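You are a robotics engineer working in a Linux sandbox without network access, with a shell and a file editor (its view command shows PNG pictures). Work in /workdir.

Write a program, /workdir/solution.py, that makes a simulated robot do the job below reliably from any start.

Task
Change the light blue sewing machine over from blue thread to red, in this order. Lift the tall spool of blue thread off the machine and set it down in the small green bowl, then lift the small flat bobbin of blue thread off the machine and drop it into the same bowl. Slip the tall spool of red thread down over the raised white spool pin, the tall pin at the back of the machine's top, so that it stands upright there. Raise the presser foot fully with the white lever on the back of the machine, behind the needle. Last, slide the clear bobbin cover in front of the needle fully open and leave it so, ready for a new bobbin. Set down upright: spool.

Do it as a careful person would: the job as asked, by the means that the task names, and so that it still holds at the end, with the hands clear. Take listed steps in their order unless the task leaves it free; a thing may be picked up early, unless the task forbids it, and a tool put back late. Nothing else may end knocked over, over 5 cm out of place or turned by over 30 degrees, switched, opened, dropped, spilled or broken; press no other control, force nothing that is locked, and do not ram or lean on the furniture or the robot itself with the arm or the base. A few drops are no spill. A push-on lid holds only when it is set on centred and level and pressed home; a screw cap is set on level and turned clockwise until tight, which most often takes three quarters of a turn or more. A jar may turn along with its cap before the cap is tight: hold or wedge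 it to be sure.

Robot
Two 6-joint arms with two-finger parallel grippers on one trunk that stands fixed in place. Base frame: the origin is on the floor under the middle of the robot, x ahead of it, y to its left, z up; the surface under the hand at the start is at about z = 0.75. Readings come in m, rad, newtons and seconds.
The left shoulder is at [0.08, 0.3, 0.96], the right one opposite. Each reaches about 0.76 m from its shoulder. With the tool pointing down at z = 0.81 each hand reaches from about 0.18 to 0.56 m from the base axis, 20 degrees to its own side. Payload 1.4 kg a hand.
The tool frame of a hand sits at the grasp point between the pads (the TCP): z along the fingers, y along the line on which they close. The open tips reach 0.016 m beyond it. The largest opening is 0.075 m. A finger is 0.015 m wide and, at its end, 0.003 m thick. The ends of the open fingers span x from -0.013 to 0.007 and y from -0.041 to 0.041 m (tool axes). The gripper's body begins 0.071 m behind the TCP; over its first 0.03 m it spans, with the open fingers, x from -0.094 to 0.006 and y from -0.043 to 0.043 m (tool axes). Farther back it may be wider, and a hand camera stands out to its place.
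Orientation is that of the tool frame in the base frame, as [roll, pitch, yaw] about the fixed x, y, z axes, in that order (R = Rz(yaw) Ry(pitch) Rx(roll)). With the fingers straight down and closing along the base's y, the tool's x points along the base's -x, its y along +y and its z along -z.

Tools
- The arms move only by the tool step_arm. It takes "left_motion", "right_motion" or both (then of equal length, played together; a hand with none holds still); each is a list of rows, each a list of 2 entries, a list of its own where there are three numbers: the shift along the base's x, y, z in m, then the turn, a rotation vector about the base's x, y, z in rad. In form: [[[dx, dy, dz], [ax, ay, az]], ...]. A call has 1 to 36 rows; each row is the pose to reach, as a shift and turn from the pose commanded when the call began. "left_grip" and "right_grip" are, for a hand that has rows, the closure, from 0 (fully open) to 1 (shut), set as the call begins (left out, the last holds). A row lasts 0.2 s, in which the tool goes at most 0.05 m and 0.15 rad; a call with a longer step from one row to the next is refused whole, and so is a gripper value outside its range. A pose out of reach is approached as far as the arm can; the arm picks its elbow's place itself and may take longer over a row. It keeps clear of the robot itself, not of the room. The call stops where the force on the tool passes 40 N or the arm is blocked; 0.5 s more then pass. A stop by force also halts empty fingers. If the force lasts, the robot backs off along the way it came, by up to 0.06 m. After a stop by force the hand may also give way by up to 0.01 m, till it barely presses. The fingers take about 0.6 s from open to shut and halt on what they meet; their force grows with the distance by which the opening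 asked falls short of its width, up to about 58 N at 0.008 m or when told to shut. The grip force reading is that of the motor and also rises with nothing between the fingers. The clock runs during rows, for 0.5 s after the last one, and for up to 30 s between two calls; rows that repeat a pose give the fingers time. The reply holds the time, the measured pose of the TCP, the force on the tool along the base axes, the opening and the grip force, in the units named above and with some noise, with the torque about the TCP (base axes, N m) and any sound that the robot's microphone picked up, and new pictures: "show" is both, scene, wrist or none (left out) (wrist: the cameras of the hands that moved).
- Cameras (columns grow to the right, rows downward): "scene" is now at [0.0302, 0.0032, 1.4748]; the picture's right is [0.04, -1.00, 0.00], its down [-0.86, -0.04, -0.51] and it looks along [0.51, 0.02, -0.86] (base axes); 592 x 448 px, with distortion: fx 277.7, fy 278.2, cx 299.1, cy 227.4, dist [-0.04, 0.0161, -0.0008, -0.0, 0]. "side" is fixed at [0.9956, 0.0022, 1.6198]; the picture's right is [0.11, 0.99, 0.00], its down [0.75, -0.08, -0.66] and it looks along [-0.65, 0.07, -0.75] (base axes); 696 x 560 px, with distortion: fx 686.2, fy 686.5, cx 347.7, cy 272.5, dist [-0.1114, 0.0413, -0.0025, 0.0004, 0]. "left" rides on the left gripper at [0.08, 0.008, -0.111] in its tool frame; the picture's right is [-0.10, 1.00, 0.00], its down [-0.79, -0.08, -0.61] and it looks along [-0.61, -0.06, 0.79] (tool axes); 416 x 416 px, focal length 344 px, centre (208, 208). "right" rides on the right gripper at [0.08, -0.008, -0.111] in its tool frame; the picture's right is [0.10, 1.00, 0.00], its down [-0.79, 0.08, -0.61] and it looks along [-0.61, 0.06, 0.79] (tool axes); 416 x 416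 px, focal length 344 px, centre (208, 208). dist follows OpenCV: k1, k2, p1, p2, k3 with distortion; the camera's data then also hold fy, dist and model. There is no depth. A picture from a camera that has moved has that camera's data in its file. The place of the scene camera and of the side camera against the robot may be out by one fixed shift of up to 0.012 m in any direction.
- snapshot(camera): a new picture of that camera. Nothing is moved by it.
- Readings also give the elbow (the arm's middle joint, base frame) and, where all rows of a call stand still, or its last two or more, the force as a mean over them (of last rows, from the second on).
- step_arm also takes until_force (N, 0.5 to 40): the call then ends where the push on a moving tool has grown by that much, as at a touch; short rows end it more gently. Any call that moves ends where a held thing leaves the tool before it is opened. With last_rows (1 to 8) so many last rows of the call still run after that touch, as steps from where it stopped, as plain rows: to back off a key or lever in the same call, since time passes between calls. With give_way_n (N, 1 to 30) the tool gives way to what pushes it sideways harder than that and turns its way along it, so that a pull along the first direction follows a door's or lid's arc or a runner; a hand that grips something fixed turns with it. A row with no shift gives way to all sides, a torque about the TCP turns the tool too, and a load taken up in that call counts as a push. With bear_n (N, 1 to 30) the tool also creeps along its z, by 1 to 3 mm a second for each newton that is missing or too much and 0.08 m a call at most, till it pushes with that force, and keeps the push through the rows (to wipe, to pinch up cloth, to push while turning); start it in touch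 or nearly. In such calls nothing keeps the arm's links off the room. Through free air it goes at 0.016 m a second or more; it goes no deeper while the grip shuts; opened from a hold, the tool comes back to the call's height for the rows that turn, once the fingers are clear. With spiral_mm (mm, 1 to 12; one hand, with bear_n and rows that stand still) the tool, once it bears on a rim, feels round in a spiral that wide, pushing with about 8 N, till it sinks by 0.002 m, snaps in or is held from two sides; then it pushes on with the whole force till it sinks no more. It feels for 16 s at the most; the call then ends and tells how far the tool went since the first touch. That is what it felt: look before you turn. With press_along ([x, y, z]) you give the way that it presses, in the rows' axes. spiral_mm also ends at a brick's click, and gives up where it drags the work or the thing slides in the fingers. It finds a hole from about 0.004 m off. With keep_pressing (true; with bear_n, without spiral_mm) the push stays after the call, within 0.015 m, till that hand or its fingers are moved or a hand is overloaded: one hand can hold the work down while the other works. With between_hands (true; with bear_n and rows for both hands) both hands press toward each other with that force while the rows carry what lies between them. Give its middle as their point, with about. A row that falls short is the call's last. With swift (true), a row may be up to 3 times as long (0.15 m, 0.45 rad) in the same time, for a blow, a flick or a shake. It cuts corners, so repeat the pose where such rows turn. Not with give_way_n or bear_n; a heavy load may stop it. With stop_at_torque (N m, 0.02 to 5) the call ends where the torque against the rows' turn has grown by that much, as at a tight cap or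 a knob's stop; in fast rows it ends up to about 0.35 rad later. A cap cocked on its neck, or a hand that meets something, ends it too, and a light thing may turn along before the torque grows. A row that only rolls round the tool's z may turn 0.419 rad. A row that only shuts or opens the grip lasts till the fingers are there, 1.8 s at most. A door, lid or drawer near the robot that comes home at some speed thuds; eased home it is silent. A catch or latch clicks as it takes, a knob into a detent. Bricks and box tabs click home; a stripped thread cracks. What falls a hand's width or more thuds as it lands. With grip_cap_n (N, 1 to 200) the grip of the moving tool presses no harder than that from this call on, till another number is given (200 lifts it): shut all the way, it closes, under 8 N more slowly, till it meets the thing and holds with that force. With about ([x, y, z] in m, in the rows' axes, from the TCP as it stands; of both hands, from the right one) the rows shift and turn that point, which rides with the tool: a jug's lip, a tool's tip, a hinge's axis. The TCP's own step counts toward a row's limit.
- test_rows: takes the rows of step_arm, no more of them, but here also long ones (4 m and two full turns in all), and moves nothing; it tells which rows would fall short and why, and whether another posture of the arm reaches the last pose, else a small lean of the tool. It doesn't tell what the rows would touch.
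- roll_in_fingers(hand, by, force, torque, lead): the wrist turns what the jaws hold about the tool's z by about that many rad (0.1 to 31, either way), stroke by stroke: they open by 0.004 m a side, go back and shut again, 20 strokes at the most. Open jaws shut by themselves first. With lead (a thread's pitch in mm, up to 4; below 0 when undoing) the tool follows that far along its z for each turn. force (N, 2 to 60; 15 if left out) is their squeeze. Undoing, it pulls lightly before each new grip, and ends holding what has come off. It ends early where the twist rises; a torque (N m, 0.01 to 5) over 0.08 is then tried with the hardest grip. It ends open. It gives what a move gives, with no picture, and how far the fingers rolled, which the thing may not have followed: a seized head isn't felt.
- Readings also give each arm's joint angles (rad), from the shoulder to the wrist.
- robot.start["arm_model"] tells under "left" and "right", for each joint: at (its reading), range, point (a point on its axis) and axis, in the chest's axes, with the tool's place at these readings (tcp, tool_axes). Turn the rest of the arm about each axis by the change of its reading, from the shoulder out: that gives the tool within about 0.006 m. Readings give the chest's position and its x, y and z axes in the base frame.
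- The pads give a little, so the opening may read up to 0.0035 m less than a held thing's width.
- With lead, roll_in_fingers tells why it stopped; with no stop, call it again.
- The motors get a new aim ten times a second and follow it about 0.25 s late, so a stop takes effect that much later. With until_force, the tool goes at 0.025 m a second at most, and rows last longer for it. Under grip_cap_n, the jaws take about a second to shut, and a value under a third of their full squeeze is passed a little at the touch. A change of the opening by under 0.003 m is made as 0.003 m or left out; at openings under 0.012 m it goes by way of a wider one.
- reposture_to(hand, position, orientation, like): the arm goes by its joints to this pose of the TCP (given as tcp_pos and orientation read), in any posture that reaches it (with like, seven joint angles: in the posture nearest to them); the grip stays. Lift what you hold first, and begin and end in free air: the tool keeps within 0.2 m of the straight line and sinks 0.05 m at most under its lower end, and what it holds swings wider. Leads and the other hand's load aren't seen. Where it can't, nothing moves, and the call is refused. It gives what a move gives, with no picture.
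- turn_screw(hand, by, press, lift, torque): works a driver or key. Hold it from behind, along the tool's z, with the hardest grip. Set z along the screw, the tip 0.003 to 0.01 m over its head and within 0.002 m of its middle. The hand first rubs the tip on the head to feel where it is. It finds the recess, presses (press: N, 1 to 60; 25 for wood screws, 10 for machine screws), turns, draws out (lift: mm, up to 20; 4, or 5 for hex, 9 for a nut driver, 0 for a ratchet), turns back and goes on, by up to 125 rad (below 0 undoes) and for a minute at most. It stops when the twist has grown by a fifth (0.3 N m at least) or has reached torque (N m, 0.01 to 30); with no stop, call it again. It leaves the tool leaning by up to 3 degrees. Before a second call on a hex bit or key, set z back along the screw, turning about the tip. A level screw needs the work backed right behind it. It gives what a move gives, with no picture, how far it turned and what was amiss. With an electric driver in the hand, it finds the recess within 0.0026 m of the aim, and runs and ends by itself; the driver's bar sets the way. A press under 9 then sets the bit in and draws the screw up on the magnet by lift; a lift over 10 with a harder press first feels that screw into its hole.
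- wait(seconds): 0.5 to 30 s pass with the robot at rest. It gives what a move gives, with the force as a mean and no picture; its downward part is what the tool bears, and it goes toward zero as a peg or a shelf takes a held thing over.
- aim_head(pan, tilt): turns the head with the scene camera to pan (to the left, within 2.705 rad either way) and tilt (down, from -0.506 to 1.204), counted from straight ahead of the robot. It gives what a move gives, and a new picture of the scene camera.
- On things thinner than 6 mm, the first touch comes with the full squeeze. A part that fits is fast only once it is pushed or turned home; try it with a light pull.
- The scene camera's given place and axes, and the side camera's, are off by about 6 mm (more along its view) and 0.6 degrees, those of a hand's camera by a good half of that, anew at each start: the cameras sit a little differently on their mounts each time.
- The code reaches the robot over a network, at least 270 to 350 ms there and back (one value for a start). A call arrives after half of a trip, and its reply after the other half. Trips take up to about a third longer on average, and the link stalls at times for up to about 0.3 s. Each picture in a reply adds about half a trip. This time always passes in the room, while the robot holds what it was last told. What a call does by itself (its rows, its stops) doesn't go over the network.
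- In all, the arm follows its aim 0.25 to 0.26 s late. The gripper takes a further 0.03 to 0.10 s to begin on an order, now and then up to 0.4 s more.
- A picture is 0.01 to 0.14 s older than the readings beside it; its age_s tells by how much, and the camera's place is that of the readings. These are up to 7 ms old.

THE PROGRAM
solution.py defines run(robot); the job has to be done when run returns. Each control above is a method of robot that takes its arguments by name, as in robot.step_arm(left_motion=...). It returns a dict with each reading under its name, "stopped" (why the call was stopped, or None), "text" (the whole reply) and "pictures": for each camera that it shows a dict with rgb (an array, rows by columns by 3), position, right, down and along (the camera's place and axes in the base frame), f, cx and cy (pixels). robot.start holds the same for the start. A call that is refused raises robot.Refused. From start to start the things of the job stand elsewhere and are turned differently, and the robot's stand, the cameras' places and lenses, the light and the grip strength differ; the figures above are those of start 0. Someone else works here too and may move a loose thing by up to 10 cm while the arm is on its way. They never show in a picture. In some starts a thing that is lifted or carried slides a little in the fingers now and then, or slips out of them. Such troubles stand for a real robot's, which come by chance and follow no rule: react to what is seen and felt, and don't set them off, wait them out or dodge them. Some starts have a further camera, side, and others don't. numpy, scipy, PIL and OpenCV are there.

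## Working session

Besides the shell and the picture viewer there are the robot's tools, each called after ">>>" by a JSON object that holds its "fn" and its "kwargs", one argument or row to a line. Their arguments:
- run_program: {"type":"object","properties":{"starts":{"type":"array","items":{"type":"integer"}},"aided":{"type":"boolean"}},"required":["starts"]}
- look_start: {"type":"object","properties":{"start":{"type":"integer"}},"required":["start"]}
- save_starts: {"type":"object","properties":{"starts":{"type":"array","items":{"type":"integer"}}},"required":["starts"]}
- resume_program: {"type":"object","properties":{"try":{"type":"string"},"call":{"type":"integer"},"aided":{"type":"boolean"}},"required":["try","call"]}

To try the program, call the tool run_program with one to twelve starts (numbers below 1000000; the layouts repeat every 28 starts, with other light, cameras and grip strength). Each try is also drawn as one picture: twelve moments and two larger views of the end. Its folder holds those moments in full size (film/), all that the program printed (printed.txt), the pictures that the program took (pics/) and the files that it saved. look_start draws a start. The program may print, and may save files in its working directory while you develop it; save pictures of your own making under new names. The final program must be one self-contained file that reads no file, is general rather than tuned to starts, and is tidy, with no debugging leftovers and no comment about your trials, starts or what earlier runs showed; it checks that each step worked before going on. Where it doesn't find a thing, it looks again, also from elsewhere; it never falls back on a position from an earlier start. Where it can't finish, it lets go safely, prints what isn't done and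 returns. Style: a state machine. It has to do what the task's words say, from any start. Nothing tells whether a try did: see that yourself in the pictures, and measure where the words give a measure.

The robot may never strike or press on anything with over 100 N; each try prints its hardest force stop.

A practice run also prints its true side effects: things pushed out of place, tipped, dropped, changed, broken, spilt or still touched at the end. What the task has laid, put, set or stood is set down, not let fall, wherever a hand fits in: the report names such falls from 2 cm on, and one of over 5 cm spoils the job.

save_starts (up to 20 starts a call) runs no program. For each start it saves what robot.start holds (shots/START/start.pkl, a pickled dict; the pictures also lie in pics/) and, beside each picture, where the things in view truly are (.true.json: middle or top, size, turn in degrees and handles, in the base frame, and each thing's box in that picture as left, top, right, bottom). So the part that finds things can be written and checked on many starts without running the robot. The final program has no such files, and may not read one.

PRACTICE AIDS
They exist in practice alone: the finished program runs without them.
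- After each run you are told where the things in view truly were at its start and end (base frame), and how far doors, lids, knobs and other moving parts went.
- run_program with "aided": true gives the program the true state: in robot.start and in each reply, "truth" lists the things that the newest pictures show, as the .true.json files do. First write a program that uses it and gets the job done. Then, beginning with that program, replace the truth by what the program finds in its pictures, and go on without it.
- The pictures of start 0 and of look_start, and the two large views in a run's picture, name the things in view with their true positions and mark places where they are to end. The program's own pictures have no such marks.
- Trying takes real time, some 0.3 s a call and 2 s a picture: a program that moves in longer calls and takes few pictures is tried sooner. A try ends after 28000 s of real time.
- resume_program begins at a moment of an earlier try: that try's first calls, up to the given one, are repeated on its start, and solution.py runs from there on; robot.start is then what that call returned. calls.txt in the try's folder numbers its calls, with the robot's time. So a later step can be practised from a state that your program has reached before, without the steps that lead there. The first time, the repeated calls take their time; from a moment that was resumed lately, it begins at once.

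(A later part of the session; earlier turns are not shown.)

```bash
cd /workdir && cat src/g_arm.py src/h_find.py
```

```text
# ---------------------------------------------------------------- an arm

class Trouble(Exception):
    """A step could not be carried out."""


class Arm:
    """Moves one arm in the machine's frame, and looks through its camera."""

    LAG = np.array([6, 12, 9, 5, 5, 5]) * 1e-3       # by so much each joint trails its command
    PLAY = np.array([2.8, 0, 0, 0, 0, 0]) * 1e-3     # the first joint has no weight on it to take up its play
    SHAKE = np.outer([.75, -.65, .55, -.45, .37, -.28, .15, 0], [10, 35, -28, 25, 18, 18]) * 1e-3
    SHOULDER, PLANAR = np.eye(6)[1], np.eye(6)[1:4]
    SETTLING = 0.6 * DEGREE                          # the most that a link's deflection changes in a row
    OPEN, SPAN = 75 * MM, 0.58                       # the widest gap; the wrist's farthest distance from the shoulder

    def __init__(self, robot, side):
        self.robot, self.side = robot, side
        start = robot.start
        self.chain = Chain(start['arm_model'][side], pose(start['chest position'], np.transpose(start['chest axes'])))
        self.q = self.chain.rest
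        self._read(start)
        self.command = self.reading
        self.calibration = self.room = self.other = None
        self.load = None                             # the thing in the hand
        self.taken = self.held = None                # its pose in the tool frame, at first and as last seen
        parked = hand_pose((0.28, 0.3 if side == 'left' else -0.3, 1.05), 0, 50)
        self.parked = self.chain.solve(parked, self.chain.rest)[0]
        view = View(start['pictures'][side])
        guess = inv(view.camera) @ self.reading
        fit = Fit(view, fingers_shape(self.gap), guess, carried(spread([2, 2, 4], 0.2), inv(guess)))
        self.camera = inv(fit.pose if fit.share > 0.5 else guess)

    def move_in(self, room, base, other):
        self.room, self.calibration, self.other = room, Calibration(self.chain, base), other

    @property
    def tool(self):
        return self.calibration.tool(self.q)

    @property
    def shoulder(self):
        return self.calibration.joints(self.q)[1]

    def _read(self, reply):
        value = lambda name: np.array(reply[f'{self.side}_{name}'], float)
        self.reading = pose(value('tcp_pos'), Rotation.from_euler('xyz', value('orientation')).as_matrix())
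        self.motors = self.chain.sharpened(value('joint angles')[self.chain.used], self.reading)
        self.q = np.clip(self.q, self.motors - self.PLAY, self.motors + self.PLAY)
        self.gap = float(value('finger_gap'))

    # ------------------------------------------------------------ moving

    def _send(self, commands, **options):
        rows = difference(commands, self.command)
        reply = self.robot.step_arm(**{f'{self.side}_motion': rows.reshape(-1, 2, 3).tolist()}, **options)
        self._read(reply)
        self.command = self.reading if reply['stopped'] else commands[-1]
        if self.load and not self.spans(self.load):
            lost, self.load = self.load, None
            raise Trouble(f'the {lost.name} slipped out of the fingers')
        return reply

    def _play(self, commands):
        """Send the commanded poses in rows that are short enough. Tells whether nothing stopped the arm."""
        rows = [self.command]
        for command in commands:
            count = self._rows_for(rows[-1], command, 45 * MM, 0.14)
            rows += list(between(rows[-1], command, np.arange(1, count + 1) / count))
        return not any(self._send(np.array(rows[i:i + 36]))['stopped'] for i in range(1, len(rows), 36))

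    @staticmethod
    def _rows_for(A, B, shift, turn):
        step = difference(A, B)
        return int(max(length(step[:3]) / shift, length(step[3:]) / turn)) + 1

    def follow(self, postures, afresh=False):
        """Go through the postures, one a row, leading each joint by its lag. Tells whether nothing stopped the arm."""
        postures = self._unhurried(postures)
        lag = self.chain.solve(self.command, self.q, limited=False)[0] - self.q
        lag = np.clip(lag, -self.LAG, self.LAG) if afresh else lag
        leads = []
        for step in np.diff(np.r_[[self.q], postures], axis=0):
            way = np.sign(step) * (np.abs(step) > 3e-4)
            ahead = np.maximum(way * lag, -self.LAG)
            lag = np.where(way, way * np.maximum(ahead, np.minimum(ahead + 2 * np.abs(step), self.LAG)), lag)
            leads.append(lag)
        before = postures[np.abs(postures[:, 0] - postures[-1, 0]) > 3 * self.PLAY[0]]
        self.q = before[-1] if len(before) else self.q
        return self._play(self.chain.forward(postures + leads)[0][[*range(len(leads)), -1]])

    def _unhurried(self, postures):
        """The same way with rows put in wherever the links would not settle as fast as the motors move."""
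        if self.calibration is None:
            return postures
        way = np.r_[[self.q], postures]
        counts = np.abs(np.diff(self.calibration.deflection(way), axis=0)).max(1) // self.SETTLING + 1
        return np.concatenate([np.linspace(a, b, int(n) + 1)[1:] for a, b, n in zip(way, postures, counts)])

    def sweep(self, start, end):
        """Postures on the joints' straight way, a row apart."""
        tools = self.chain.forward(np.linspace(start, end, 5))[0]
        steps = difference(tools[1:], tools[:-1])
        count = int(4 * max(length(steps[:, :3]).max() / (32 * MM), length(steps[:, 3:]).max() / 0.11)) + 1
        return np.linspace(start, end, count + 1)[1:]

    def settle(self, goal):
        """Shake the joints free of their friction, ever more gently, so that they come to rest at a posture nearby."""
        if self._play(self.chain.forward(goal + self.SHAKE)[0]):
            self.q, self.command = self.motors, between(self.command, self.reading, [0.6])[0]

    def travel(self, goal, margin=25 * MM):
        """Go to a posture, round whatever is in the way."""
        for _ in range(3):
            stops = [self.q, *self._route(goal, margin), goal]
            way = [self.sweep(a, b) for a, b in zip(stops, stops[1:]) if length(a - b) > 1e-6]
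            if not way or self.follow(np.concatenate(way), afresh=True):
                return
        raise Trouble(f'the {self.side} arm is stopped on its way')

    def park(self):
        if np.abs(self.q - self.parked).max() > 0.05:
            if self.room:
                self.travel(self.parked)
            else:
                self.follow(self.sweep(self.q, self.parked))

    def go(self, target, margin=20 * MM):
        """Travel to a pose in free air and come to rest there."""
        goal = self.posture_for(target)
        self.travel(goal, margin)
        self.settle(goal)

    def glide(self, target, step=8 * MM, afresh=False):
        """Go straight to a pose, by `step` a row, as far as the arm reaches."""
        for _ in range(2):
            count = self._rows_for(self.tool, target, step, step / 0.15)
            way = between(self.tool, target, np.arange(1, count + 1) / count)
            postures = self.calibration.solve(way, self.q)[0]
            postures = postures[self.calibration.slack(postures) > -0.08]
            if not len(postures) or self.follow(postures, afresh):
                return
        raise Trouble(f'the {self.side} hand is stopped')

    def lower(self, target, within):
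        """Come down on a pose from above, until the hand is within that height of it or bears on something."""
        height = np.inf
        for _ in range(4):
            last, height = height, (place(self.tool) - place(target))[2]
            if height < within or last - height < 0.5 * MM:
                break
            self.glide(target, 3 * MM)
        return (place(self.tool) - place(target))[2]

    def dip_way(self, point):
        """How a point on the hand moves, for each metre that it sinks, when the shoulder alone lowers the arm."""
        moved = apply(self.calibration.tool(self.q + 1e-3 * self.SHOULDER), point) - apply(self.tool, point)
        return moved / -moved[2], 1e-3 / -moved[2]

    def dip(self, point, depth):
        """Lower a point on the hand by the shoulder alone; the other joints stay where their friction holds them."""
        height = apply(self.tool, point)[2] - depth
        for _ in range(3):
            depth = apply(self.tool, point)[2] - height
            if depth > 1.5 * MM:
                steps = np.linspace(0, depth, int(depth / (2.5 * MM)) + 2)[1:]
                self.follow(self.q + np.outer(steps * self.dip_way(point)[1], self.SHOULDER))

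    def sink(self, target):
        """Take the load toward a pose within the arm's own plane; the joints that would swing it aside stay at rest."""
        foot, weights = self.tool @ self.held, np.repeat([1, 0.03], 3)
        moves = difference(self.calibration.tool(self.q + 1e-3 * self.PLANAR) @ self.held, foot) / 1e-3
        step = np.linalg.lstsq((moves * weights).T, difference(target, foot) * weights, rcond=None)[0] @ self.PLANAR
        self.follow(self.q + np.outer(np.linspace(0.25, 1, 4), step))

    def shove(self, shift, step=4 * MM):
        """Shift the command, whether the hand can follow or not: the soft joints turn what it lacks into a push."""
        count = int(length(shift) / step) + 1
        shift = axes(self.calibration.base).T @ shift
        return self._play(shifted(self.command, np.outer(np.r_[np.arange(1, count + 1) / count, 1], shift)))

    def push(self, shift, spare):
        """Move the hand against whatever resists, with the command running ahead by no more than `spare`."""
        way, goal, left = unit(shift), place(self.tool) + shift, length(shift) + spare
        while left > MM and (goal - place(self.tool)) @ way > 0:
            step = min(max((goal - place(self.tool)) @ way, 4 * MM), left)
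            self.shove(step * way)
            left -= step

    def set_gap(self, gap, **options):
        closure = float(np.clip(1 - gap / self.OPEN, 0, 1))
        self._send(self.command[None], **{f'{self.side}_grip': closure}, **options)

    def spans(self, thing):
        """Whether the fingers stand as far apart as the thing is wide."""
        return -5 * MM < self.gap - 2 * thing.radius < 4 * MM

    def let_go(self, gap):
        self.load = None
        self.set_gap(gap)

    # ------------------------------------------------------------ planning

    def posture_for(self, target):
        for start in (self.q, self.chain.rest):
            q, reached = self.calibration.solve(target, start)
            if reached:
                return q
        raise Trouble(f'the place is out of the {self.side} arm\'s reach')

    def _balls(self, q, gaps):
        centres, radii = hand_balls(gaps, self.camera)
        links, link_radii = arm_balls(self.calibration.joints(q))
        return np.concatenate([apply(self.calibration.tool(q), centres), links], -2), np.r_[radii, link_radii]

    def _bulk(self, q):
        """Centres and radii of a few balls that hold the forearm and the hand with room to spare."""
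        links, radii = arm_balls(self.calibration.joints(q))
        hand = apply(self.calibration.tool(q), [mm(0, 0, -15), mm(-40, 0, -85), mm(-40, 0, -150), place(self.camera)])
        return np.concatenate([links, hand], -2), np.r_[radii + 10 * MM, mm(50, 70, 50, 30)]

    def clearances(self, q):
        """At each posture, the least distance of the arm and its load from each solid and from the other arm."""
        centres, radii = self._balls(q, [self.gap])
        if self.load:
            axis = np.outer([0.2, 0.5, 0.8], 2 * self.load.middle)
            centres = np.concatenate([centres, apply(self.calibration.tool(q) @ self.held, axis)], -2)
            radii = np.r_[radii, np.full(3, 1.1 * self.load.radius)]
        (mine, my_radii), (others, other_radii) = self._bulk(q), self.other._bulk(self.other.q)
        apart = (length(mine[..., None, :] - others) - other_radii - my_radii[:, None]).min((-1, -2))
        return np.concatenate([self.room.clearances(centres, radii), apart[..., None]], -1)

    def is_cramped(self):
        return self.room.clearances(*self._balls(self.q, [self.gap]), ['clutter']).min() < 15 * MM

    def rate(self, tools, gaps, ignore=(), margin=3 * MM):
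        """The cost of working through each row of tool poses; infinite where the arm cannot reach or does not fit."""
        cost = np.full(tools.shape[:-3], np.inf)
        hopeful = (length(apply(tools, mm(0, 0, -185)) - self.shoulder) < self.SPAN) & (place(tools @ self.camera)[..., 2] > 0)
        left = np.array(hopeful.all(-1))
        if left.any():
            q, reached = self.calibration.solve(tools[left], self.chain.rest)
            left[left], q = reached.all(-1), q[reached.all(-1)]
        if left.any():
            clear = np.concatenate([self.room.clearances(*self._balls(some, gaps), (*ignore, 'clutter')).min((-1, -2))
                                    for some in np.array_split(q, len(q) // 100 + 1)])
            tight = 0.15 / (self.calibration.slack(q).min(-1) + 0.02) + 2.5 / np.maximum(clear / margin - 0.6, 0.4)
            cost[left] = np.where(clear > margin, tight, np.inf)
        return cost

    def _is_free(self, start, end, margin):
        """Whether the joints' straight way keeps `margin` clear of each solid, or as clear as its ends do."""
        tools = self.chain.forward(np.array([start, end]))[0]
        way = np.linspace(start, end, self._rows_for(*tools, 12 * MM, 0.06) + 2)
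        clear = self.clearances(way)
        gone = np.r_[0, np.cumsum(length(np.diff(place(self.chain.forward(way)[0]), axis=0)))][:, None]
        eased = np.minimum(clear[0] + 0.15 * gone, clear[-1] + 0.15 * (gone[-1] - gone))
        return np.all(clear >= np.minimum(margin, eased - 2 * MM))

    def _route(self, goal, margin):
        """Postures to go by: none if the way is free, or else the cheapest of some raised and drawn-back ones."""
        if self._is_free(self.q, goal, margin):
            return []
        vias = []
        for end, q in zip(self.calibration.tool(np.array([self.q, goal])), (self.q, goal)):
            rise, retreat, aside = grid((0, 40, 100, 180, 280), (0, 50, 120, 200), (-80, 0, 80)) * MM
            backward = -unit((end[:3, 2] - 0.3 * end[:3, 0]) * [1, 1, 0])
            shifts = np.outer(rise, UP) + np.outer(retreat, backward) + np.outer(aside, np.cross(UP, backward))
            postures, reached = self.calibration.solve(shifted(end, shifts), q)
            postures = np.r_[postures[reached], [self.parked]]
            vias.append([q] + list(postures[self.clearances(postures).min(-1) > margin]))
        cost = lambda *way: length(np.diff(way, axis=0) * [2, 2, 1.5, 1, 1, 0.5]).sum()
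        known = {}

        def is_free(a, b):
            key = a.tobytes() + b.tobytes()
            if key not in known:
                known[key] = self._is_free(a, b, margin)
            return known[key]
        for a, b in sorted(itertools.product(*vias), key=lambda via: cost(self.q, *via, goal)):
            if len(known) < 500 and is_free(self.q, a) and is_free(b, goal) and is_free(a, b):
                return [a, b]
        raise Trouble(f'the {self.side} arm finds no free way')

    # ------------------------------------------------------------ looking

    def picture(self, beside_other=False):
        """A picture taken at rest, without the hand itself and, if asked, without the other hand."""
        view = View(self._send(self.command[None], show='wrist')['pictures'][self.side])
        view.camera = self.tool @ self.camera
        for hull in hand_hulls(self.gap, self.camera)[:-1]:
            view.hide(apply(self.tool, hull), 2)
        for hull in hand_hulls(self.other.gap, self.other.camera) if beside_other else ():
            view.hide(apply(self.other.tool, hull), 4)
        return view

    def correct(self, view):
        """Fit the machine in a picture just taken and, if the fit is good, learn from it."""
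        doubt = carried(2 * self.calibration.doubt(self.q) + spread(0.7, 0.15), self.tool)
        fit = Fit(view, MACHINE, inv(view.camera), doubt)
        if fit.count >= 40 and fit.share > 0.55:
            tool = inv(self.camera @ fit.pose)
            noise = np.linalg.inv(fit.information + np.linalg.inv(spread(50, 10)))
            self.calibration.learn(self.q, tool, carried(noise, inv(tool)))
            view.camera, view.anchored = self.tool @ self.camera, True

    def look(self, beside_other=False):
        view = self.picture(beside_other)
        self.correct(view)
        return view

    def face(self, point, heading, elevation, distance, margin=30 * MM, below=10, roll=0):
        """Bring the camera as near as it can come to this view of a point, `below` degrees under the picture's middle."""
        swing, rise, farther = grid(range(-60, 61, 10), range(-21, 31, 7), (-40, 0, 40, 90, 150, 230))
        sights = hand_pose(point, heading + swing, elevation + rise, roll) @ pose(-np.outer(distance + farther * MM, UP))
        tools = sights @ turned(90) @ turned(-below, ALONG) @ inv(self.camera)
        cost = (swing / 15) ** 2 + (rise / 10) ** 2 + (farther / 50) ** 2
        cost += self.rate(tools[:, None], [self.gap], ('plate', 'mast'), margin)
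        if not MACHINE.solid(point):
            cost[MACHINE.hides(np.tile(point, (len(cost), 1)), place(sights))] = np.inf
        for best in np.argsort(cost)[:np.isfinite(cost).sum()]:
            if self.clearances(self.posture_for(tools[best])).min() > 25 * MM:
                return self.go(tools[best], 25 * MM)
        raise Trouble(f'the {self.side} arm finds no place to look from')

    def bearing(self, point):
        return heading_of(point - self.shoulder)

    def calibrate(self):
        """Look at the machine from several sides, from far off at first. Tells whether enough of the views served."""
        outward = np.sign(self.bearing(MIDDLE) + (20 if self.side == 'right' else -20))
        views = ((5, 28, 420, 0), (35, 18, 340, 12), (-10, 35, 340, -12), (15, 8, 300, 0), (25, 30, 400, 0), (0, 15, 380, 8))
        for swing, elevation, distance, roll in views:
            count = len(self.calibration.postures)
            if count < 4:
                self.face(MIDDLE, self.bearing(MIDDLE) + outward * swing, elevation, distance * MM,
                          (90, 55, 45, 40)[count] * MM, 3, roll)
                self.look()
        return len(self.calibration.postures) >= 3


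# ---------------------------------------------------------------- finding things

TABLE_HEIGHT = 0.75


def find_machine(view):
    """The machine's pose in the base frame from a picture of the scene camera, or None."""
    inside = grid(range(-205, 60, 26), (-72, -30, 12), (55, 140, 175, 230)).T * MM
    inside = inside[MACHINE.solid(inside) == MACHINE.IN_BODY]
    tint = view.tint('light blue') * view.clear
    x, y, yaw = grid(np.arange(0.3, 0.95, 0.02), np.arange(-0.6, 0.7, 0.02), range(0, 360, 15))
    guesses = pose(np.c_[x, y, np.full(len(x), TABLE_HEIGHT)]) @ turned(yaw)
    scores = np.concatenate([view.at(tint, view.project(apply(inv(view.camera) @ some, inside))).mean(1)
                             for some in np.array_split(guesses, 20)])
    by_yaw = [np.flatnonzero(yaw == one)[scores[yaw == one].argmax()] for one in np.unique(yaw)]
    fits = [Fit(view, MACHINE, inv(view.camera) @ guesses[best], spread([15, 12, 7], [0.6, 0.6, 5]))
            for best in sorted(by_yaw, key=lambda best: -scores[best])[:8]]
    fit = max(fits, key=lambda fit: fit.merit)
    return view.camera @ fit.pose if fit.count > 30 and fit.share > 0.55 else None


def spot(view, thing, floor=0.0):
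    """Places where the thing would explain a patch of its colour, as (how well, pose); the best comes first.

    It may rest on the machine's top or, beside the machine, at the height `floor`.
    """
    tinted = cv2.morphologyEx(np.uint8(view.tint(thing.colour) > 0.5), cv2.MORPH_CLOSE, np.ones((3, 3))) & view.clear
    eye, found = place(view.camera), []
    for contour in cv2.findContours(tinted, cv2.RETR_EXTERNAL, cv2.CHAIN_APPROX_SIMPLE)[0]:
        patch = cv2.convexHull(np.float32(contour + grid((-.5, .5), (-.5, .5)).T).reshape(-1, 2))
        area = cv2.contourArea(patch)
        if area < 16:
            continue
        options = []
        for height, rest in itertools.product((floor, TOP), thing.rests):
            middle, aim = apply(rest, thing.middle), centroid(patch)
            for _ in range(2):
                ray = axes(view.camera) @ view.rays(aim)[0]
                reach = (height + middle[2] - eye[2]) / ray[2]
                foot = shifted(rest, eye + reach * ray - middle)
                points = apply(inv(view.camera) @ foot, thing.patch(apply(inv(foot), eye)))
                if not 0.06 < reach < 1.5 or len(points) < 6:
                    break
                drawn = cv2.convexHull(np.float32(view.project(points)))
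                if not 0.3 < cv2.contourArea(drawn) / area < 4:
                    break
                aim = aim + centroid(patch) - centroid(drawn)
            else:
                middle = apply(foot, thing.middle)
                on_machine = MACHINE.solid(np.r_[middle[:2], 30 * MM if height == floor else TOP - 6 * MM]) != MACHINE.AIR
                if on_machine == (height == TOP) and not MACHINE.hides(middle[None], eye)[0]:
                    shared = cv2.intersectConvexConvex(patch, drawn)[0]
                    options.append((shared / (area + cv2.contourArea(drawn) - shared) - 0.05 * is_lying(rest), foot))
        if options:
            found.append(max(options, key=lambda option: option[0]))
    return sorted(found, key=lambda option: -option[0])


def pin_tip(view, doubt):
    """Where the picture shows the spool pin's tip. The pin mirrors the machine's blue, unless it is lit too brightly."""
    def fit(shape, aside, doubt):
        return Fit(view, shape, inv(view.camera) @ shifted(PIN, aside), spread([doubt, doubt, 1.2], [0.2, 0.2, 0.01]))
    best = fit(BLUISH_PIN, 0, doubt)
    if best.share < 0.45:
        across = doubt * MM * unit(np.cross(UP, place(PIN) - place(view.camera)))
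        best = max((fit(PLAIN_PIN, share * across, 0.3) for share in np.linspace(-1.3, 1.3, 9)), key=lambda fit: fit.merit)
    return apply(view.camera @ best.pose if best.share > 0.42 else PIN, PIN_TIP - place(PIN))


def area_beside(view, bowl, spool):
    """The area that something other than the spool covers on the bowl's green floor."""
    def mask(foot, radius, *heights):
        points = apply(inv(view.camera) @ foot, np.concatenate([radius * fan(UP, 5) + z * UP for z in heights]) * MM)
        return cv2.fillConvexPoly(np.zeros_like(view.clear), cv2.convexHull(np.int32(np.rint(view.project(points)))), 1)
    mouth = mask(bowl, 54, 46) & view.clear
    green = np.log(cv2.GaussianBlur(view.rgb, (0, 0), 1) + 10) @ [-0.5, 1, -0.5]
    covered = mouth & mask(bowl, 36, 7, 18) & ~mask(spool, 14.5, 0, 44) & (green < np.median(green[mouth > 0]) - 0.06)
    pixel = length(place(bowl) - place(view.camera)) / view.focal[0]
    return cv2.morphologyEx(covered, cv2.MORPH_OPEN, np.ones((3, 3))).sum() * pixel ** 2


def contrast(view, part, T):
    """How well a moving part at the pose T stands out from its surroundings, in the same way on all of its sides."""
    T = inv(view.camera) @ T
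    _, points, out, _ = part.shape.edges(place(inv(T)))
    pixels = view.project(apply(T, points))
    normals = unit(view.project(apply(T, points + 0.1 * MM * out)) - pixels)
    if view.is_clear(pixels + 2 * normals).mean() < 0.8:
        return 0.0
    across = np.array([-2.2, -1.2, 1.5, 2.5])[:, None] * normals[:, None, None]
    colours = np.log(view.colours(pixels[:, None, None] + grid((-.7, 0, .7), (-.7, 0, .7)).T[:, None] + across) + 20)
    rise = np.clip((colours[:, :, 2:].mean(2) - colours[:, :, :2].mean(2)) @ COLOUR_MIX[part.mixes].T, -0.1, 0.1)
    sides = np.rint((heading_of(normals) - np.median(heading_of(normals) % 90)) / 90) % 4
    by_side = np.array([rise[sides == side].mean(0) for side in np.unique(sides)])
    return (by_side.mean(0) + by_side.min(0)).max()


def opening(view, part):
    """How far a moving part is open, as a share of its travel, or None if the picture does not tell."""
    shares = np.linspace(0, 1.1, 34)
    scores = np.array([contrast(view, part, part.shut @ twist_pose(share * part.travel)) for share in shares])
    share = shares[scores > scores.max() - 0.005].mean()
    rival = scores[np.abs(shares - share) > 0.15].max()
    return share if scores.max() > max(0.11, 1.5 * rival) else None


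def centroid(polygon):
    moments = cv2.moments(polygon)
    return np.array([moments['m10'], moments['m01']]) / moments['m00']


def is_lying(foot):
    return abs(foot[2, 2]) < 0.8


def behind_machine(view):
    return lambda points: MACHINE.hides(apply(view.camera, points) - 1.5 * MM * UP, place(view.camera))


def recognise(view, thing, foot, doubt):
    """The pose of a thing that rests within about `doubt` mm of `foot`, or None if the picture does not show it there."""
    lean = [6, 6, 0.1] if is_lying(foot) else [1, 1, 0.1]
    shift = axes(foot).T @ spread([doubt, doubt, 1.5], 0)[:3, :3] @ axes(foot)
    covariance = spread(0, lean)
    covariance[:3, :3] = shift
    fit = Fit(view, thing.shape, inv(view.camera) @ foot, carried(covariance, pose(thing.middle)), behind_machine(view))
    if fit.count < 12 or fit.share < 0.55:
        return None
    seen = view.camera @ fit.pose
    sight = apply(seen, thing.middle) - place(view.camera)
    by_size = (0.2 * MM / thing.radius) ** -2        # blur makes the distance of a small thing doubtful
    by_guess = sight / mm(doubt, doubt, 1.5) ** 2
    seen = shifted(seen, sight * (by_guess @ (place(foot) - place(seen))) / (by_guess @ sight + by_size))
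    return seen if is_lying(foot) else pose(place(seen))
```

```bash
cd /workdir && cat src/i_plan.py src/f_room.py dev/hook.py dev/fake.py dev/pinev.py dev/ed.py
```

```text
# ---------------------------------------------------------------- choosing how to hold a reel

Way = namedtuple('Way', 'cost tool')
REST_SPOTS = pose([mm(x, y, 236) for x, y in ((-52, -8), (-80, -8), (-98, -35), (-135, -40), (-165, -40))])
TABLE_SPOTS = pose([mm(x, y, 0) for x, y in ((-60, 90), (-170, 90), (-200, -150), (-20, -160))])


def lift_at(foot):
    """How far a reel has to rise to be free of the place where it rests."""
    on_top = place(foot)[2] > TOP - 10 * MM and length(place(foot) - place(PIN)) > 15 * MM
    return (30 if on_top else 60) * MM * UP


def before(tool):
    """Where the open hand stands before it reaches in for a grip, and after it has let go."""
    return shifted(tool @ pose(mm(0, 0, -42)), 6 * MM * UP)


def rate_stops(arm, reel, tools, lift, margin):
    """The cost of coming to each tool pose, or leaving it, both with the reel and with the open hand."""
    stations = np.stack([before(tools), tools, shifted(tools, lift)], -3)
    return arm.rate(stations, [reel.opening, 2 * reel.radius], [reel.name], margin)


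def ways(arm, reel, feet, grips):
    """For each grip, the best way for the arm to take the reel from one of the poses `feet` or to leave it there."""
    tools = feet @ grips[:, None]
    cost = rate_stops(arm, reel, tools, lift_at(feet[0]), (1.2 if reel is BOBBIN else 2.5) * MM)
    return Way(cost.min(1), tools[np.arange(len(grips)), cost.argmin(1)])


def drop_ways(arm, floor, grips):
    """The best way to let the bobbin fall in the bowl, beside its middle. It may be tilted, so any grip will do."""
    heading, pitch, swing, height = grid(range(0, 360, 30), (20, 35, 50, 62), (0, 70, -70), (24, 38, 54))
    spots = place(floor) - 35 * MM * level(heading + swing) + np.outer(height * MM, UP)
    tools = hand_pose(spots, heading, pitch) @ pose(mm(0, 0, -8))
    cost = rate_stops(arm, BOBBIN, tools, lift_at(floor), 3 * MM) + (height - 24) / 15 + ((pitch - 55) / 20) ** 2
    best = np.full(len(grips), cost.argmin())
    return Way(cost[best], tools[best])


def alike(reel, foot):
    """The poses in which a reel fills the same space."""
    over = pose(2 * reel.middle) @ turned(180, ALONG)
    return np.concatenate([foot @ reel.spins, foot @ over @ reel.spins]) if is_lying(foot) else foot @ reel.spins


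# ---------------------------------------------------------------- keeping clear

def box(x, y, z):
    """The distance function of a box, given by its spans in mm."""
    low, high = np.transpose([x, y, z]) * MM

    def distance(points):
        out = np.abs(points - (low + high) / 2) - (high - low) / 2
        return length(np.maximum(out, 0)) + np.minimum(out.max(-1), 0)
    return distance


def post(foot, radius, height):
    """The distance function of a cylinder that stands on the pose `foot`; sizes in mm."""
    def distance(points):
        p = apply(inv(foot), points)
        out = np.stack([length(p[..., :2]) - radius * MM, np.abs(p[..., 2] - height * MM / 2) - height * MM / 2], -1)
        return length(np.maximum(out, 0)) + np.minimum(out.max(-1), 0)
    return distance


def dish(foot):
    """The distance function of the bowl's wall."""
    def distance(points):
        p = apply(inv(foot), points)
        p = np.stack([length(p[..., :2]), p[..., 2]], -1)[..., None, :]
        a, way = BOWL_WALL[:-1] * MM, np.diff(BOWL_WALL, axis=0) * MM
        return length(p - a - np.clip(dot(p - a, way) / dot(way, way), 0, 1)[..., None] * way).min(-1) - 2 * MM
    return distance


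class Room:
    """What the arms keep clear of, by name, in the machine's frame."""

    FAR = 100 * MM

    def __init__(self, base):
        plate = box((-150, 165), (-420, 420), (800, 865))
        mast = box((-100, 0), (-50, 50), (800, 1600))
        self.solids = {
            'table': lambda points: points[..., 2],
            'clutter': lambda points: points[..., 2] - 40 * MM,
            'plate': lambda points: plate(apply(inv(base), points)),
            'mast': lambda points: mast(apply(inv(base), points)),
            'top': box((-198, 59), (-79, 19), (162, 236)),
            'head': box((-198, -110), (-71, 19), (126, 170)),
            'pillar': box((-30, 59), (-79, 19), (0, 170)),
            'bed': box((-214, 60), (-80, 20), (0, 67)),
            'foot': box((-208, 60), (-88, 23), (0, 41)),
            'needle': box((-163, -135), (-42, 0), (67, 126)),
            'stitch dial': box((-103, -52), (-95, -79), (172, 223)),
            'tension dial': box((-140, -126), (-85, -79), (190, 218)),
            'reverse lever': box((-7, 17), (-97, -79), (90, 112)),
            'handwheel': box((59, 84), (-62, 2), (158, 222)),
            'plugs': box((59, 100), (-65, 0), (0, 110)),
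            'thread guide': box(*THREAD_GUIDE),
            'lever': box((-159, -139), (19, 62), (120, 172)),
            'pin': post(PIN, 2.85, 45),
            'pin cap': post(pose(PIN_TIP - 4 * MM * UP), 6, 9),
            'spindle': post(WINDER, 3, 17),
            'knob': post(KNOB, 7.5, 14),
        }

    def clearances(self, centres, radii, ignore=()):
        """For each solid, its least distance from each set of balls; beyond `FAR` it is only a lower bound."""
        centres = np.asfortranarray(centres)
        low, high = centres.reshape(-1, *centres.shape[-2:]).min(0), centres.reshape(-1, *centres.shape[-2:]).max(0)
        least = []
        for solid in (solid for name, solid in self.solids.items() if name not in ignore):
            near = solid((low + high) / 2) - length(high - low) / 2 - radii < self.FAR
            least.append((solid(centres[..., near, :]) - radii[near]).min(-1, initial=self.FAR))
        return np.stack(least, -1)


def finger_points():
    """Points on a finger, with y counted outward from its pad."""
    sections = np.array([(-71, -70, 24), (-45, -47, 19), (-15, -28, 6), (1, -17.3, 4.5), (15.2, -4.6, 3)])
    points = []
    for z in (15.2, 12, 8, 4, 0, -4, -8, -12, -16, -20, -25, -32, -43, -57, -71):
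        top, thickness = (np.interp(z, sections[:, 0], column) for column in sections.T[1:])
        points += [(x, y, z) for x in np.linspace(top, 6.5, 3) for y in (0, thickness)]
    return np.array(points)


def hand_balls(gaps, camera):
    """Centres in the tool frame, and radii, of balls that fill a hand, opened by each of the gaps, and its camera."""
    fingers = [on_finger(finger_points(), side, gap) * MM for side in (-1, 1) for gap in gaps]
    body = grid((-82, -56, -31, -6), (-33, -11, 11, 33), (-86,)).T * MM
    motor = grid((-44,), (0,), (-120, -145, -170)).T * MM
    cube = apply(camera, grid((-12.5, 12.5), (-12.5, 12.5), (-25, 0)).T * MM)
    stalk = np.linspace(mm(-10, 0, -130), cube.mean(0), 5)
    parts = [(np.concatenate(fingers), 0), (body, 15), (motor, 36), (cube, 0), (stalk, 12.5)]
    return np.concatenate([p for p, _ in parts]), np.concatenate([np.full(len(p), r * MM) for p, r in parts])


def hand_hulls(gap, camera):
    """The corners, in the tool frame, of convex pieces that make up a hand; the camera's arm comes last."""
    hulls = [grid((-94, 7), (-75, 75), (-100, -68)).T * MM]
    for side in (-1, 1):
        finger = on_finger(np.r_[finger_points(), FINGER_OUTLINE], side, gap)
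        hulls += [finger[(finger[:, 2] > low) & (finger[:, 2] < high)] * MM for low, high in ((-21, 16), (-47, -14), (-72, -39))]
    return hulls + [np.r_[apply(camera, grid((-15, 15), (-15, 15), (-27, 2)).T * MM), grid((0,), (-8, 8), (-120, -140)).T * MM]]


def arm_balls(joints):
    """Centres and radii of balls along the forearm and the wrist."""
    shares = np.linspace(0, 1, 6)[:, None]
    forearm = joints[..., 2:3, :] * (1 - shares) + joints[..., 3:4, :] * shares
    return np.concatenate([forearm, joints[..., 4:5, :]], -2), np.full(7, 45 * MM)




# ================= development only =================
import pickle, time, traceback
np.set_printoptions(linewidth=200, suppress=True, precision=1)
SC = np.r_[[1e3] * 3, [57.3] * 3]
LOG = []; FITS = []; VIEWS = []; JOB = []; T0 = time.time()
def N(): return '#%d' % (len(LOG) - 1)
def hp(T): return '%s h%.0f p%.0f' % (place(T) * 1e3, heading_of(T[:3, 2] - .5 * T[:3, 0]), -np.degrees(np.arcsin(T[2, 2])))
class Logged:
    def __init__(s, r): s._r = r; s.start = r.start; s.Refused = r.Refused; LOG.append(dict(name='start', kw={}, o=r.start))
    def __getattr__(s, n):
        def call(**kw):
            o = getattr(s._r, n)(**kw); LOG.append(dict(name=n, kw=kw, o=o))
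            if o.get('stopped'): print(' ', N(), 'stopped:', o['stopped'])
            for l in o.get('text', '').split('\n'):
                if l.startswith('heard'): print(' ', N(), l)
            return o
        return call
_fit_init = Fit.__init__
_refine = Fit._refine
def _ref(s, reach):
    index, _, pixels, normals, mix, by_twist = s._samples(3.0)
    keep = s.view.is_clear(pixels + 2 * normals) & s.view.is_clear(pixels - 2 * normals)
    s.pixels = pixels[keep]; _refine(s, reach)
Fit._refine = _ref
def _fit(s, *a, **k):
    _fit_init(s, *a, **k)
    FITS.append(dict(call=len(LOG) - 1, names=sorted(set(map(str, s.shape.name))), guess=s.guess, pose=s.pose, info=s.information, count=s.count, share=s.share,
                     pixels=s.pixels, found=s.found, camera=s.view.camera, cov=s.covariance, size=s.view.width))
Fit.__init__ = _fit
def last(): return '%d %.2f' % (FITS[-1]['count'], FITS[-1]['share'])
def wrap(owner, name, after=None, before=None):
    old = owner[name] if isinstance(owner, dict) else getattr(owner, name)
    def new(*a, **k):
        b = before(*a, **k) if before else None
        r = old(*a, **k)
        if after: after(r, b, *a, **k)
        return r
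    owner.__setitem__(name, new) if isinstance(owner, dict) else setattr(owner, name, new)
def _corr(g, before, s, view):
    g = view.anchored
    print(' ', N(), s.side[0], 'look', last(), 'ok' if g else 'BAD', 'moved', difference(s.tool, before) * SC, 'at', hp(s.tool))
    VIEWS.append(dict(call=len(LOG) - 1, side=s.side, camera=view.camera, tool=s.tool, q=s.q, good=g, fit=len(FITS) - 1, clear=view.clear.copy(), gap=s.gap, mount=s.camera,
                      held=s.held, errors=s.calibration.errors))
wrap(Arm, 'correct', _corr, lambda s, v: s.tool)
wrap(Arm, 'calibrate', lambda r, b, s: print('  offsets', s.side, np.degrees(s.calibration.errors[:6])))
wrap(Arm, 'glide', lambda r, b, s, T, *a, **k: print(' ', N(), 'glide miss', difference(s.tool, T) * SC, 'q3 %.2f' % s.q[2]))
wrap(Arm, 'set_gap', lambda r, b, s, *a, **k: print(' ', N(), 'gap %.1f' % (s.gap * 1e3)))
wrap(globals(), 'recognise', lambda r, b, v, thing, foot, d: print('    recognise', thing.name, last(), None if r is None else place(r) * 1e3, 'guess', place(foot) * 1e3, 'lying' * int(is_lying(foot))))
wrap(Job, 'feel_hold', lambda r, b, s, v: print('    hold', last(), pose_twist(inv(s.arm.taken) @ s.arm.held) * SC))
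wrap(Job, 'watch_hold', lambda r, b, s, v: print('    watch', last(), pose_twist(inv(s.arm.tool @ b) @ r) * SC), lambda s, v: s.arm.held)
TIPS = []
wrap(globals(), 'pin_tip', lambda r, *a: TIPS.append(np.round((r - PIN_TIP) * 1e3, 1).tolist()))
def _off(r, b, s):
    print('    => offset', r * 1e3, 'miss', (r + r[2] * s.arm.dip_way(place(s.arm.held))[0])[:2] * 1e3, 'kin', (place(s.arm.tool @ s.arm.held) - PIN_TIP) * 1e3, 'lean %.1f' % s.lean(),
          'fits', ['%d %.2f' % (f['count'], f['share']) for f in FITS[-3:]], TIPS[-2:], truths('spool pin'))
wrap(Job, 'offset_from_pin', _off)
wrap(globals(), 'area_beside', lambda r, *a: print('    blue in bowl %.0f' % (r * 1e6)))
wrap(globals(), 'opening', lambda r, *a: print('    opening', r, truths()))
def truths(*names):
    o = LOG[-1]['o']
    if not JOB or JOB[0].base is None: return []
    return [(t['name'], t.get('now')) for t in o.get('truth', []) if 'centre' in t and t['name'] in (names or ('presser foot lever', 'bobbin cover'))]
for _s in State:
    if _s is not State.END: wrap(Job, _s.name.lower(), None, lambda s, n=_s.name: (JOB.append(s), print('==', n, N(), 't=%.0f' % (time.time() - T0)) if n != 'NEXT_STEP' else None))
STRICT = 7
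def _strict(s):
    global STRICT
    STRICT -= 1
    if STRICT < 0: raise SystemError('dev stop')
wrap(Job, 'recover', None, _strict)
_run = run
def run(robot):
    import sys; out, sys.stdout = sys.stdout, open('out.txt', 'w')
    try: _run(Logged(robot))
    except SystemError: print('DEV STOP')
    except Exception: traceback.print_exc(file=sys.stdout)
    finally: pickle.dump(dict(log=LOG, fits=FITS, views=VIEWS, base=JOB[0].base if JOB else None), open('log.pkl', 'wb')); sys.stdout.close(); sys.stdout = out; print(''.join(l for l in open('out.txt') if l[0] not in ' =' and l[:4] != 'Done')[-700:])
from lay import *
import time
np.set_printoptions(linewidth=200, suppress=True, precision=1)
class FakeRobot:
    Refused=KeyError
    def __init__(s,st): s.start=st
def fake_job(s,j4=(0,0)):
    st=start(s);T=truth(s);job=Job(FakeRobot(st));job.base=inv(T['M']);job.room=Room(job.base)
    for a,b,o in ((*job.arms,j4[0]),(*job.arms[::-1],j4[1])):
        a.move_in(job.room,job.base,b);a.calibration.errors[3]=np.radians(o);a.q=a.parked
    job.note(BLUE_SPOOL,PIN);job.note(BOBBIN,WINDER);job.note(BOWL,pose(T['bowl']*[1,1,0]));job.note(RED_SPOOL,pose(T['red']*[1,1,0]))
    job.to_do.pop(0)
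    return job
def hp(tool): return 'h%.0f p%.0f'%(heading_of(-tool[:3,0]*.5+tool[:3,2]),-np.degrees(np.arcsin(tool[2,2])))
def plan(job):
    t=time.time();reel=job.reel;foot=job.places[reel]
    takes=[ways(arm,reel,alike(reel,foot),reel.grips) for arm in job.arms]
    take=np.array([w.cost for w in takes])+reel.insecurity
    cost=job.costs(job.destination,take);direct=cost.min();tag='direct'
    if cost.min()>7:
        stand,onward=job.detours();via=take+stand+onward[:,None,None]
        if via.min()<direct: tag='via%d'%via.min((1,2)).argmin()
        cost=np.minimum(cost,via.min(0))
    side,grip=np.unravel_index(cost.argmin(),cost.shape)
    return '%s %s %.1f(%.1f) %s g%d %.0fs'%('LR'[side],tag,cost.min(),direct,hp(takes[side].tool[grip]),grip%(5 if reel is BOBBIN else 6),time.time()-t)
if __name__=='__main__':
  for s in map(int,sys.argv[1].split(',')):
    for j4 in map(float,sys.argv[2].split(',')):
        job=fake_job(s,(j4,j4));out=[plan(job)]
        job.note(BLUE_SPOOL,shifted(job.places[BOWL],BOWL_FLOOR*UP));job.to_do.pop(0);out.append(plan(job))
        del job.room.solids[BOBBIN.name];job.to_do.pop(0);out.append(plan(job))
        print(s,j4,' | '.join(out),flush=True)
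from show import *
np.set_printoptions(linewidth=220, suppress=True, precision=1)
S=pickle.load(open('/tmp/pin.pkl','rb'))
def mk(o): v=View(o['pic']);v.clear=o['clear'].copy();v.camera=o['camera'];return v
def across(v): return unit(np.cross(UP,PIN_TIP-place(v.camera)))
def report(fn,show=True):
    import itertools;diffs=[]
    for run,g in itertools.groupby(S,lambda s:s['run']):
        txt='';last=None
        for s in g:
            v=mk(s['own']);t=fn(v,s)
            x=(t-PIN_TIP)@across(v)*1e3;s['x']=x
            txt+=('| ' if s['settled'] else '')+'%.1f '%x
            if not s['settled'] and last is not None: diffs.append(x-last)
            last=x
        if show: print(run,txt[:150],flush=True)
    d=np.abs(diffs);print(len(d),'median %.2f'%np.median(d),'>0.7',(d>.7).sum(),'>1.2',(d>1.2).sum(),'>2',(d>2).sum())
def sub(p,a,b):
    p='/workdir/'+p if '/' in p else [f for f in __import__('glob').glob('/workdir/src/'+p+'_*.py')][0]
    s=open(p).read(); assert s.count(a)>=1,(p,a); open(p,'w').write(s.replace(a,b))
def cut(p,a,b,new):
    p='/workdir/'+p if '/' in p else [f for f in __import__('glob').glob('/workdir/src/'+p+'_*.py')][0]
    s=open(p).read(); i=s.index(a); j=s.index(b,i+1) if b else len(s); open(p,'w').write(s[:i]+new+s[j:])
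```

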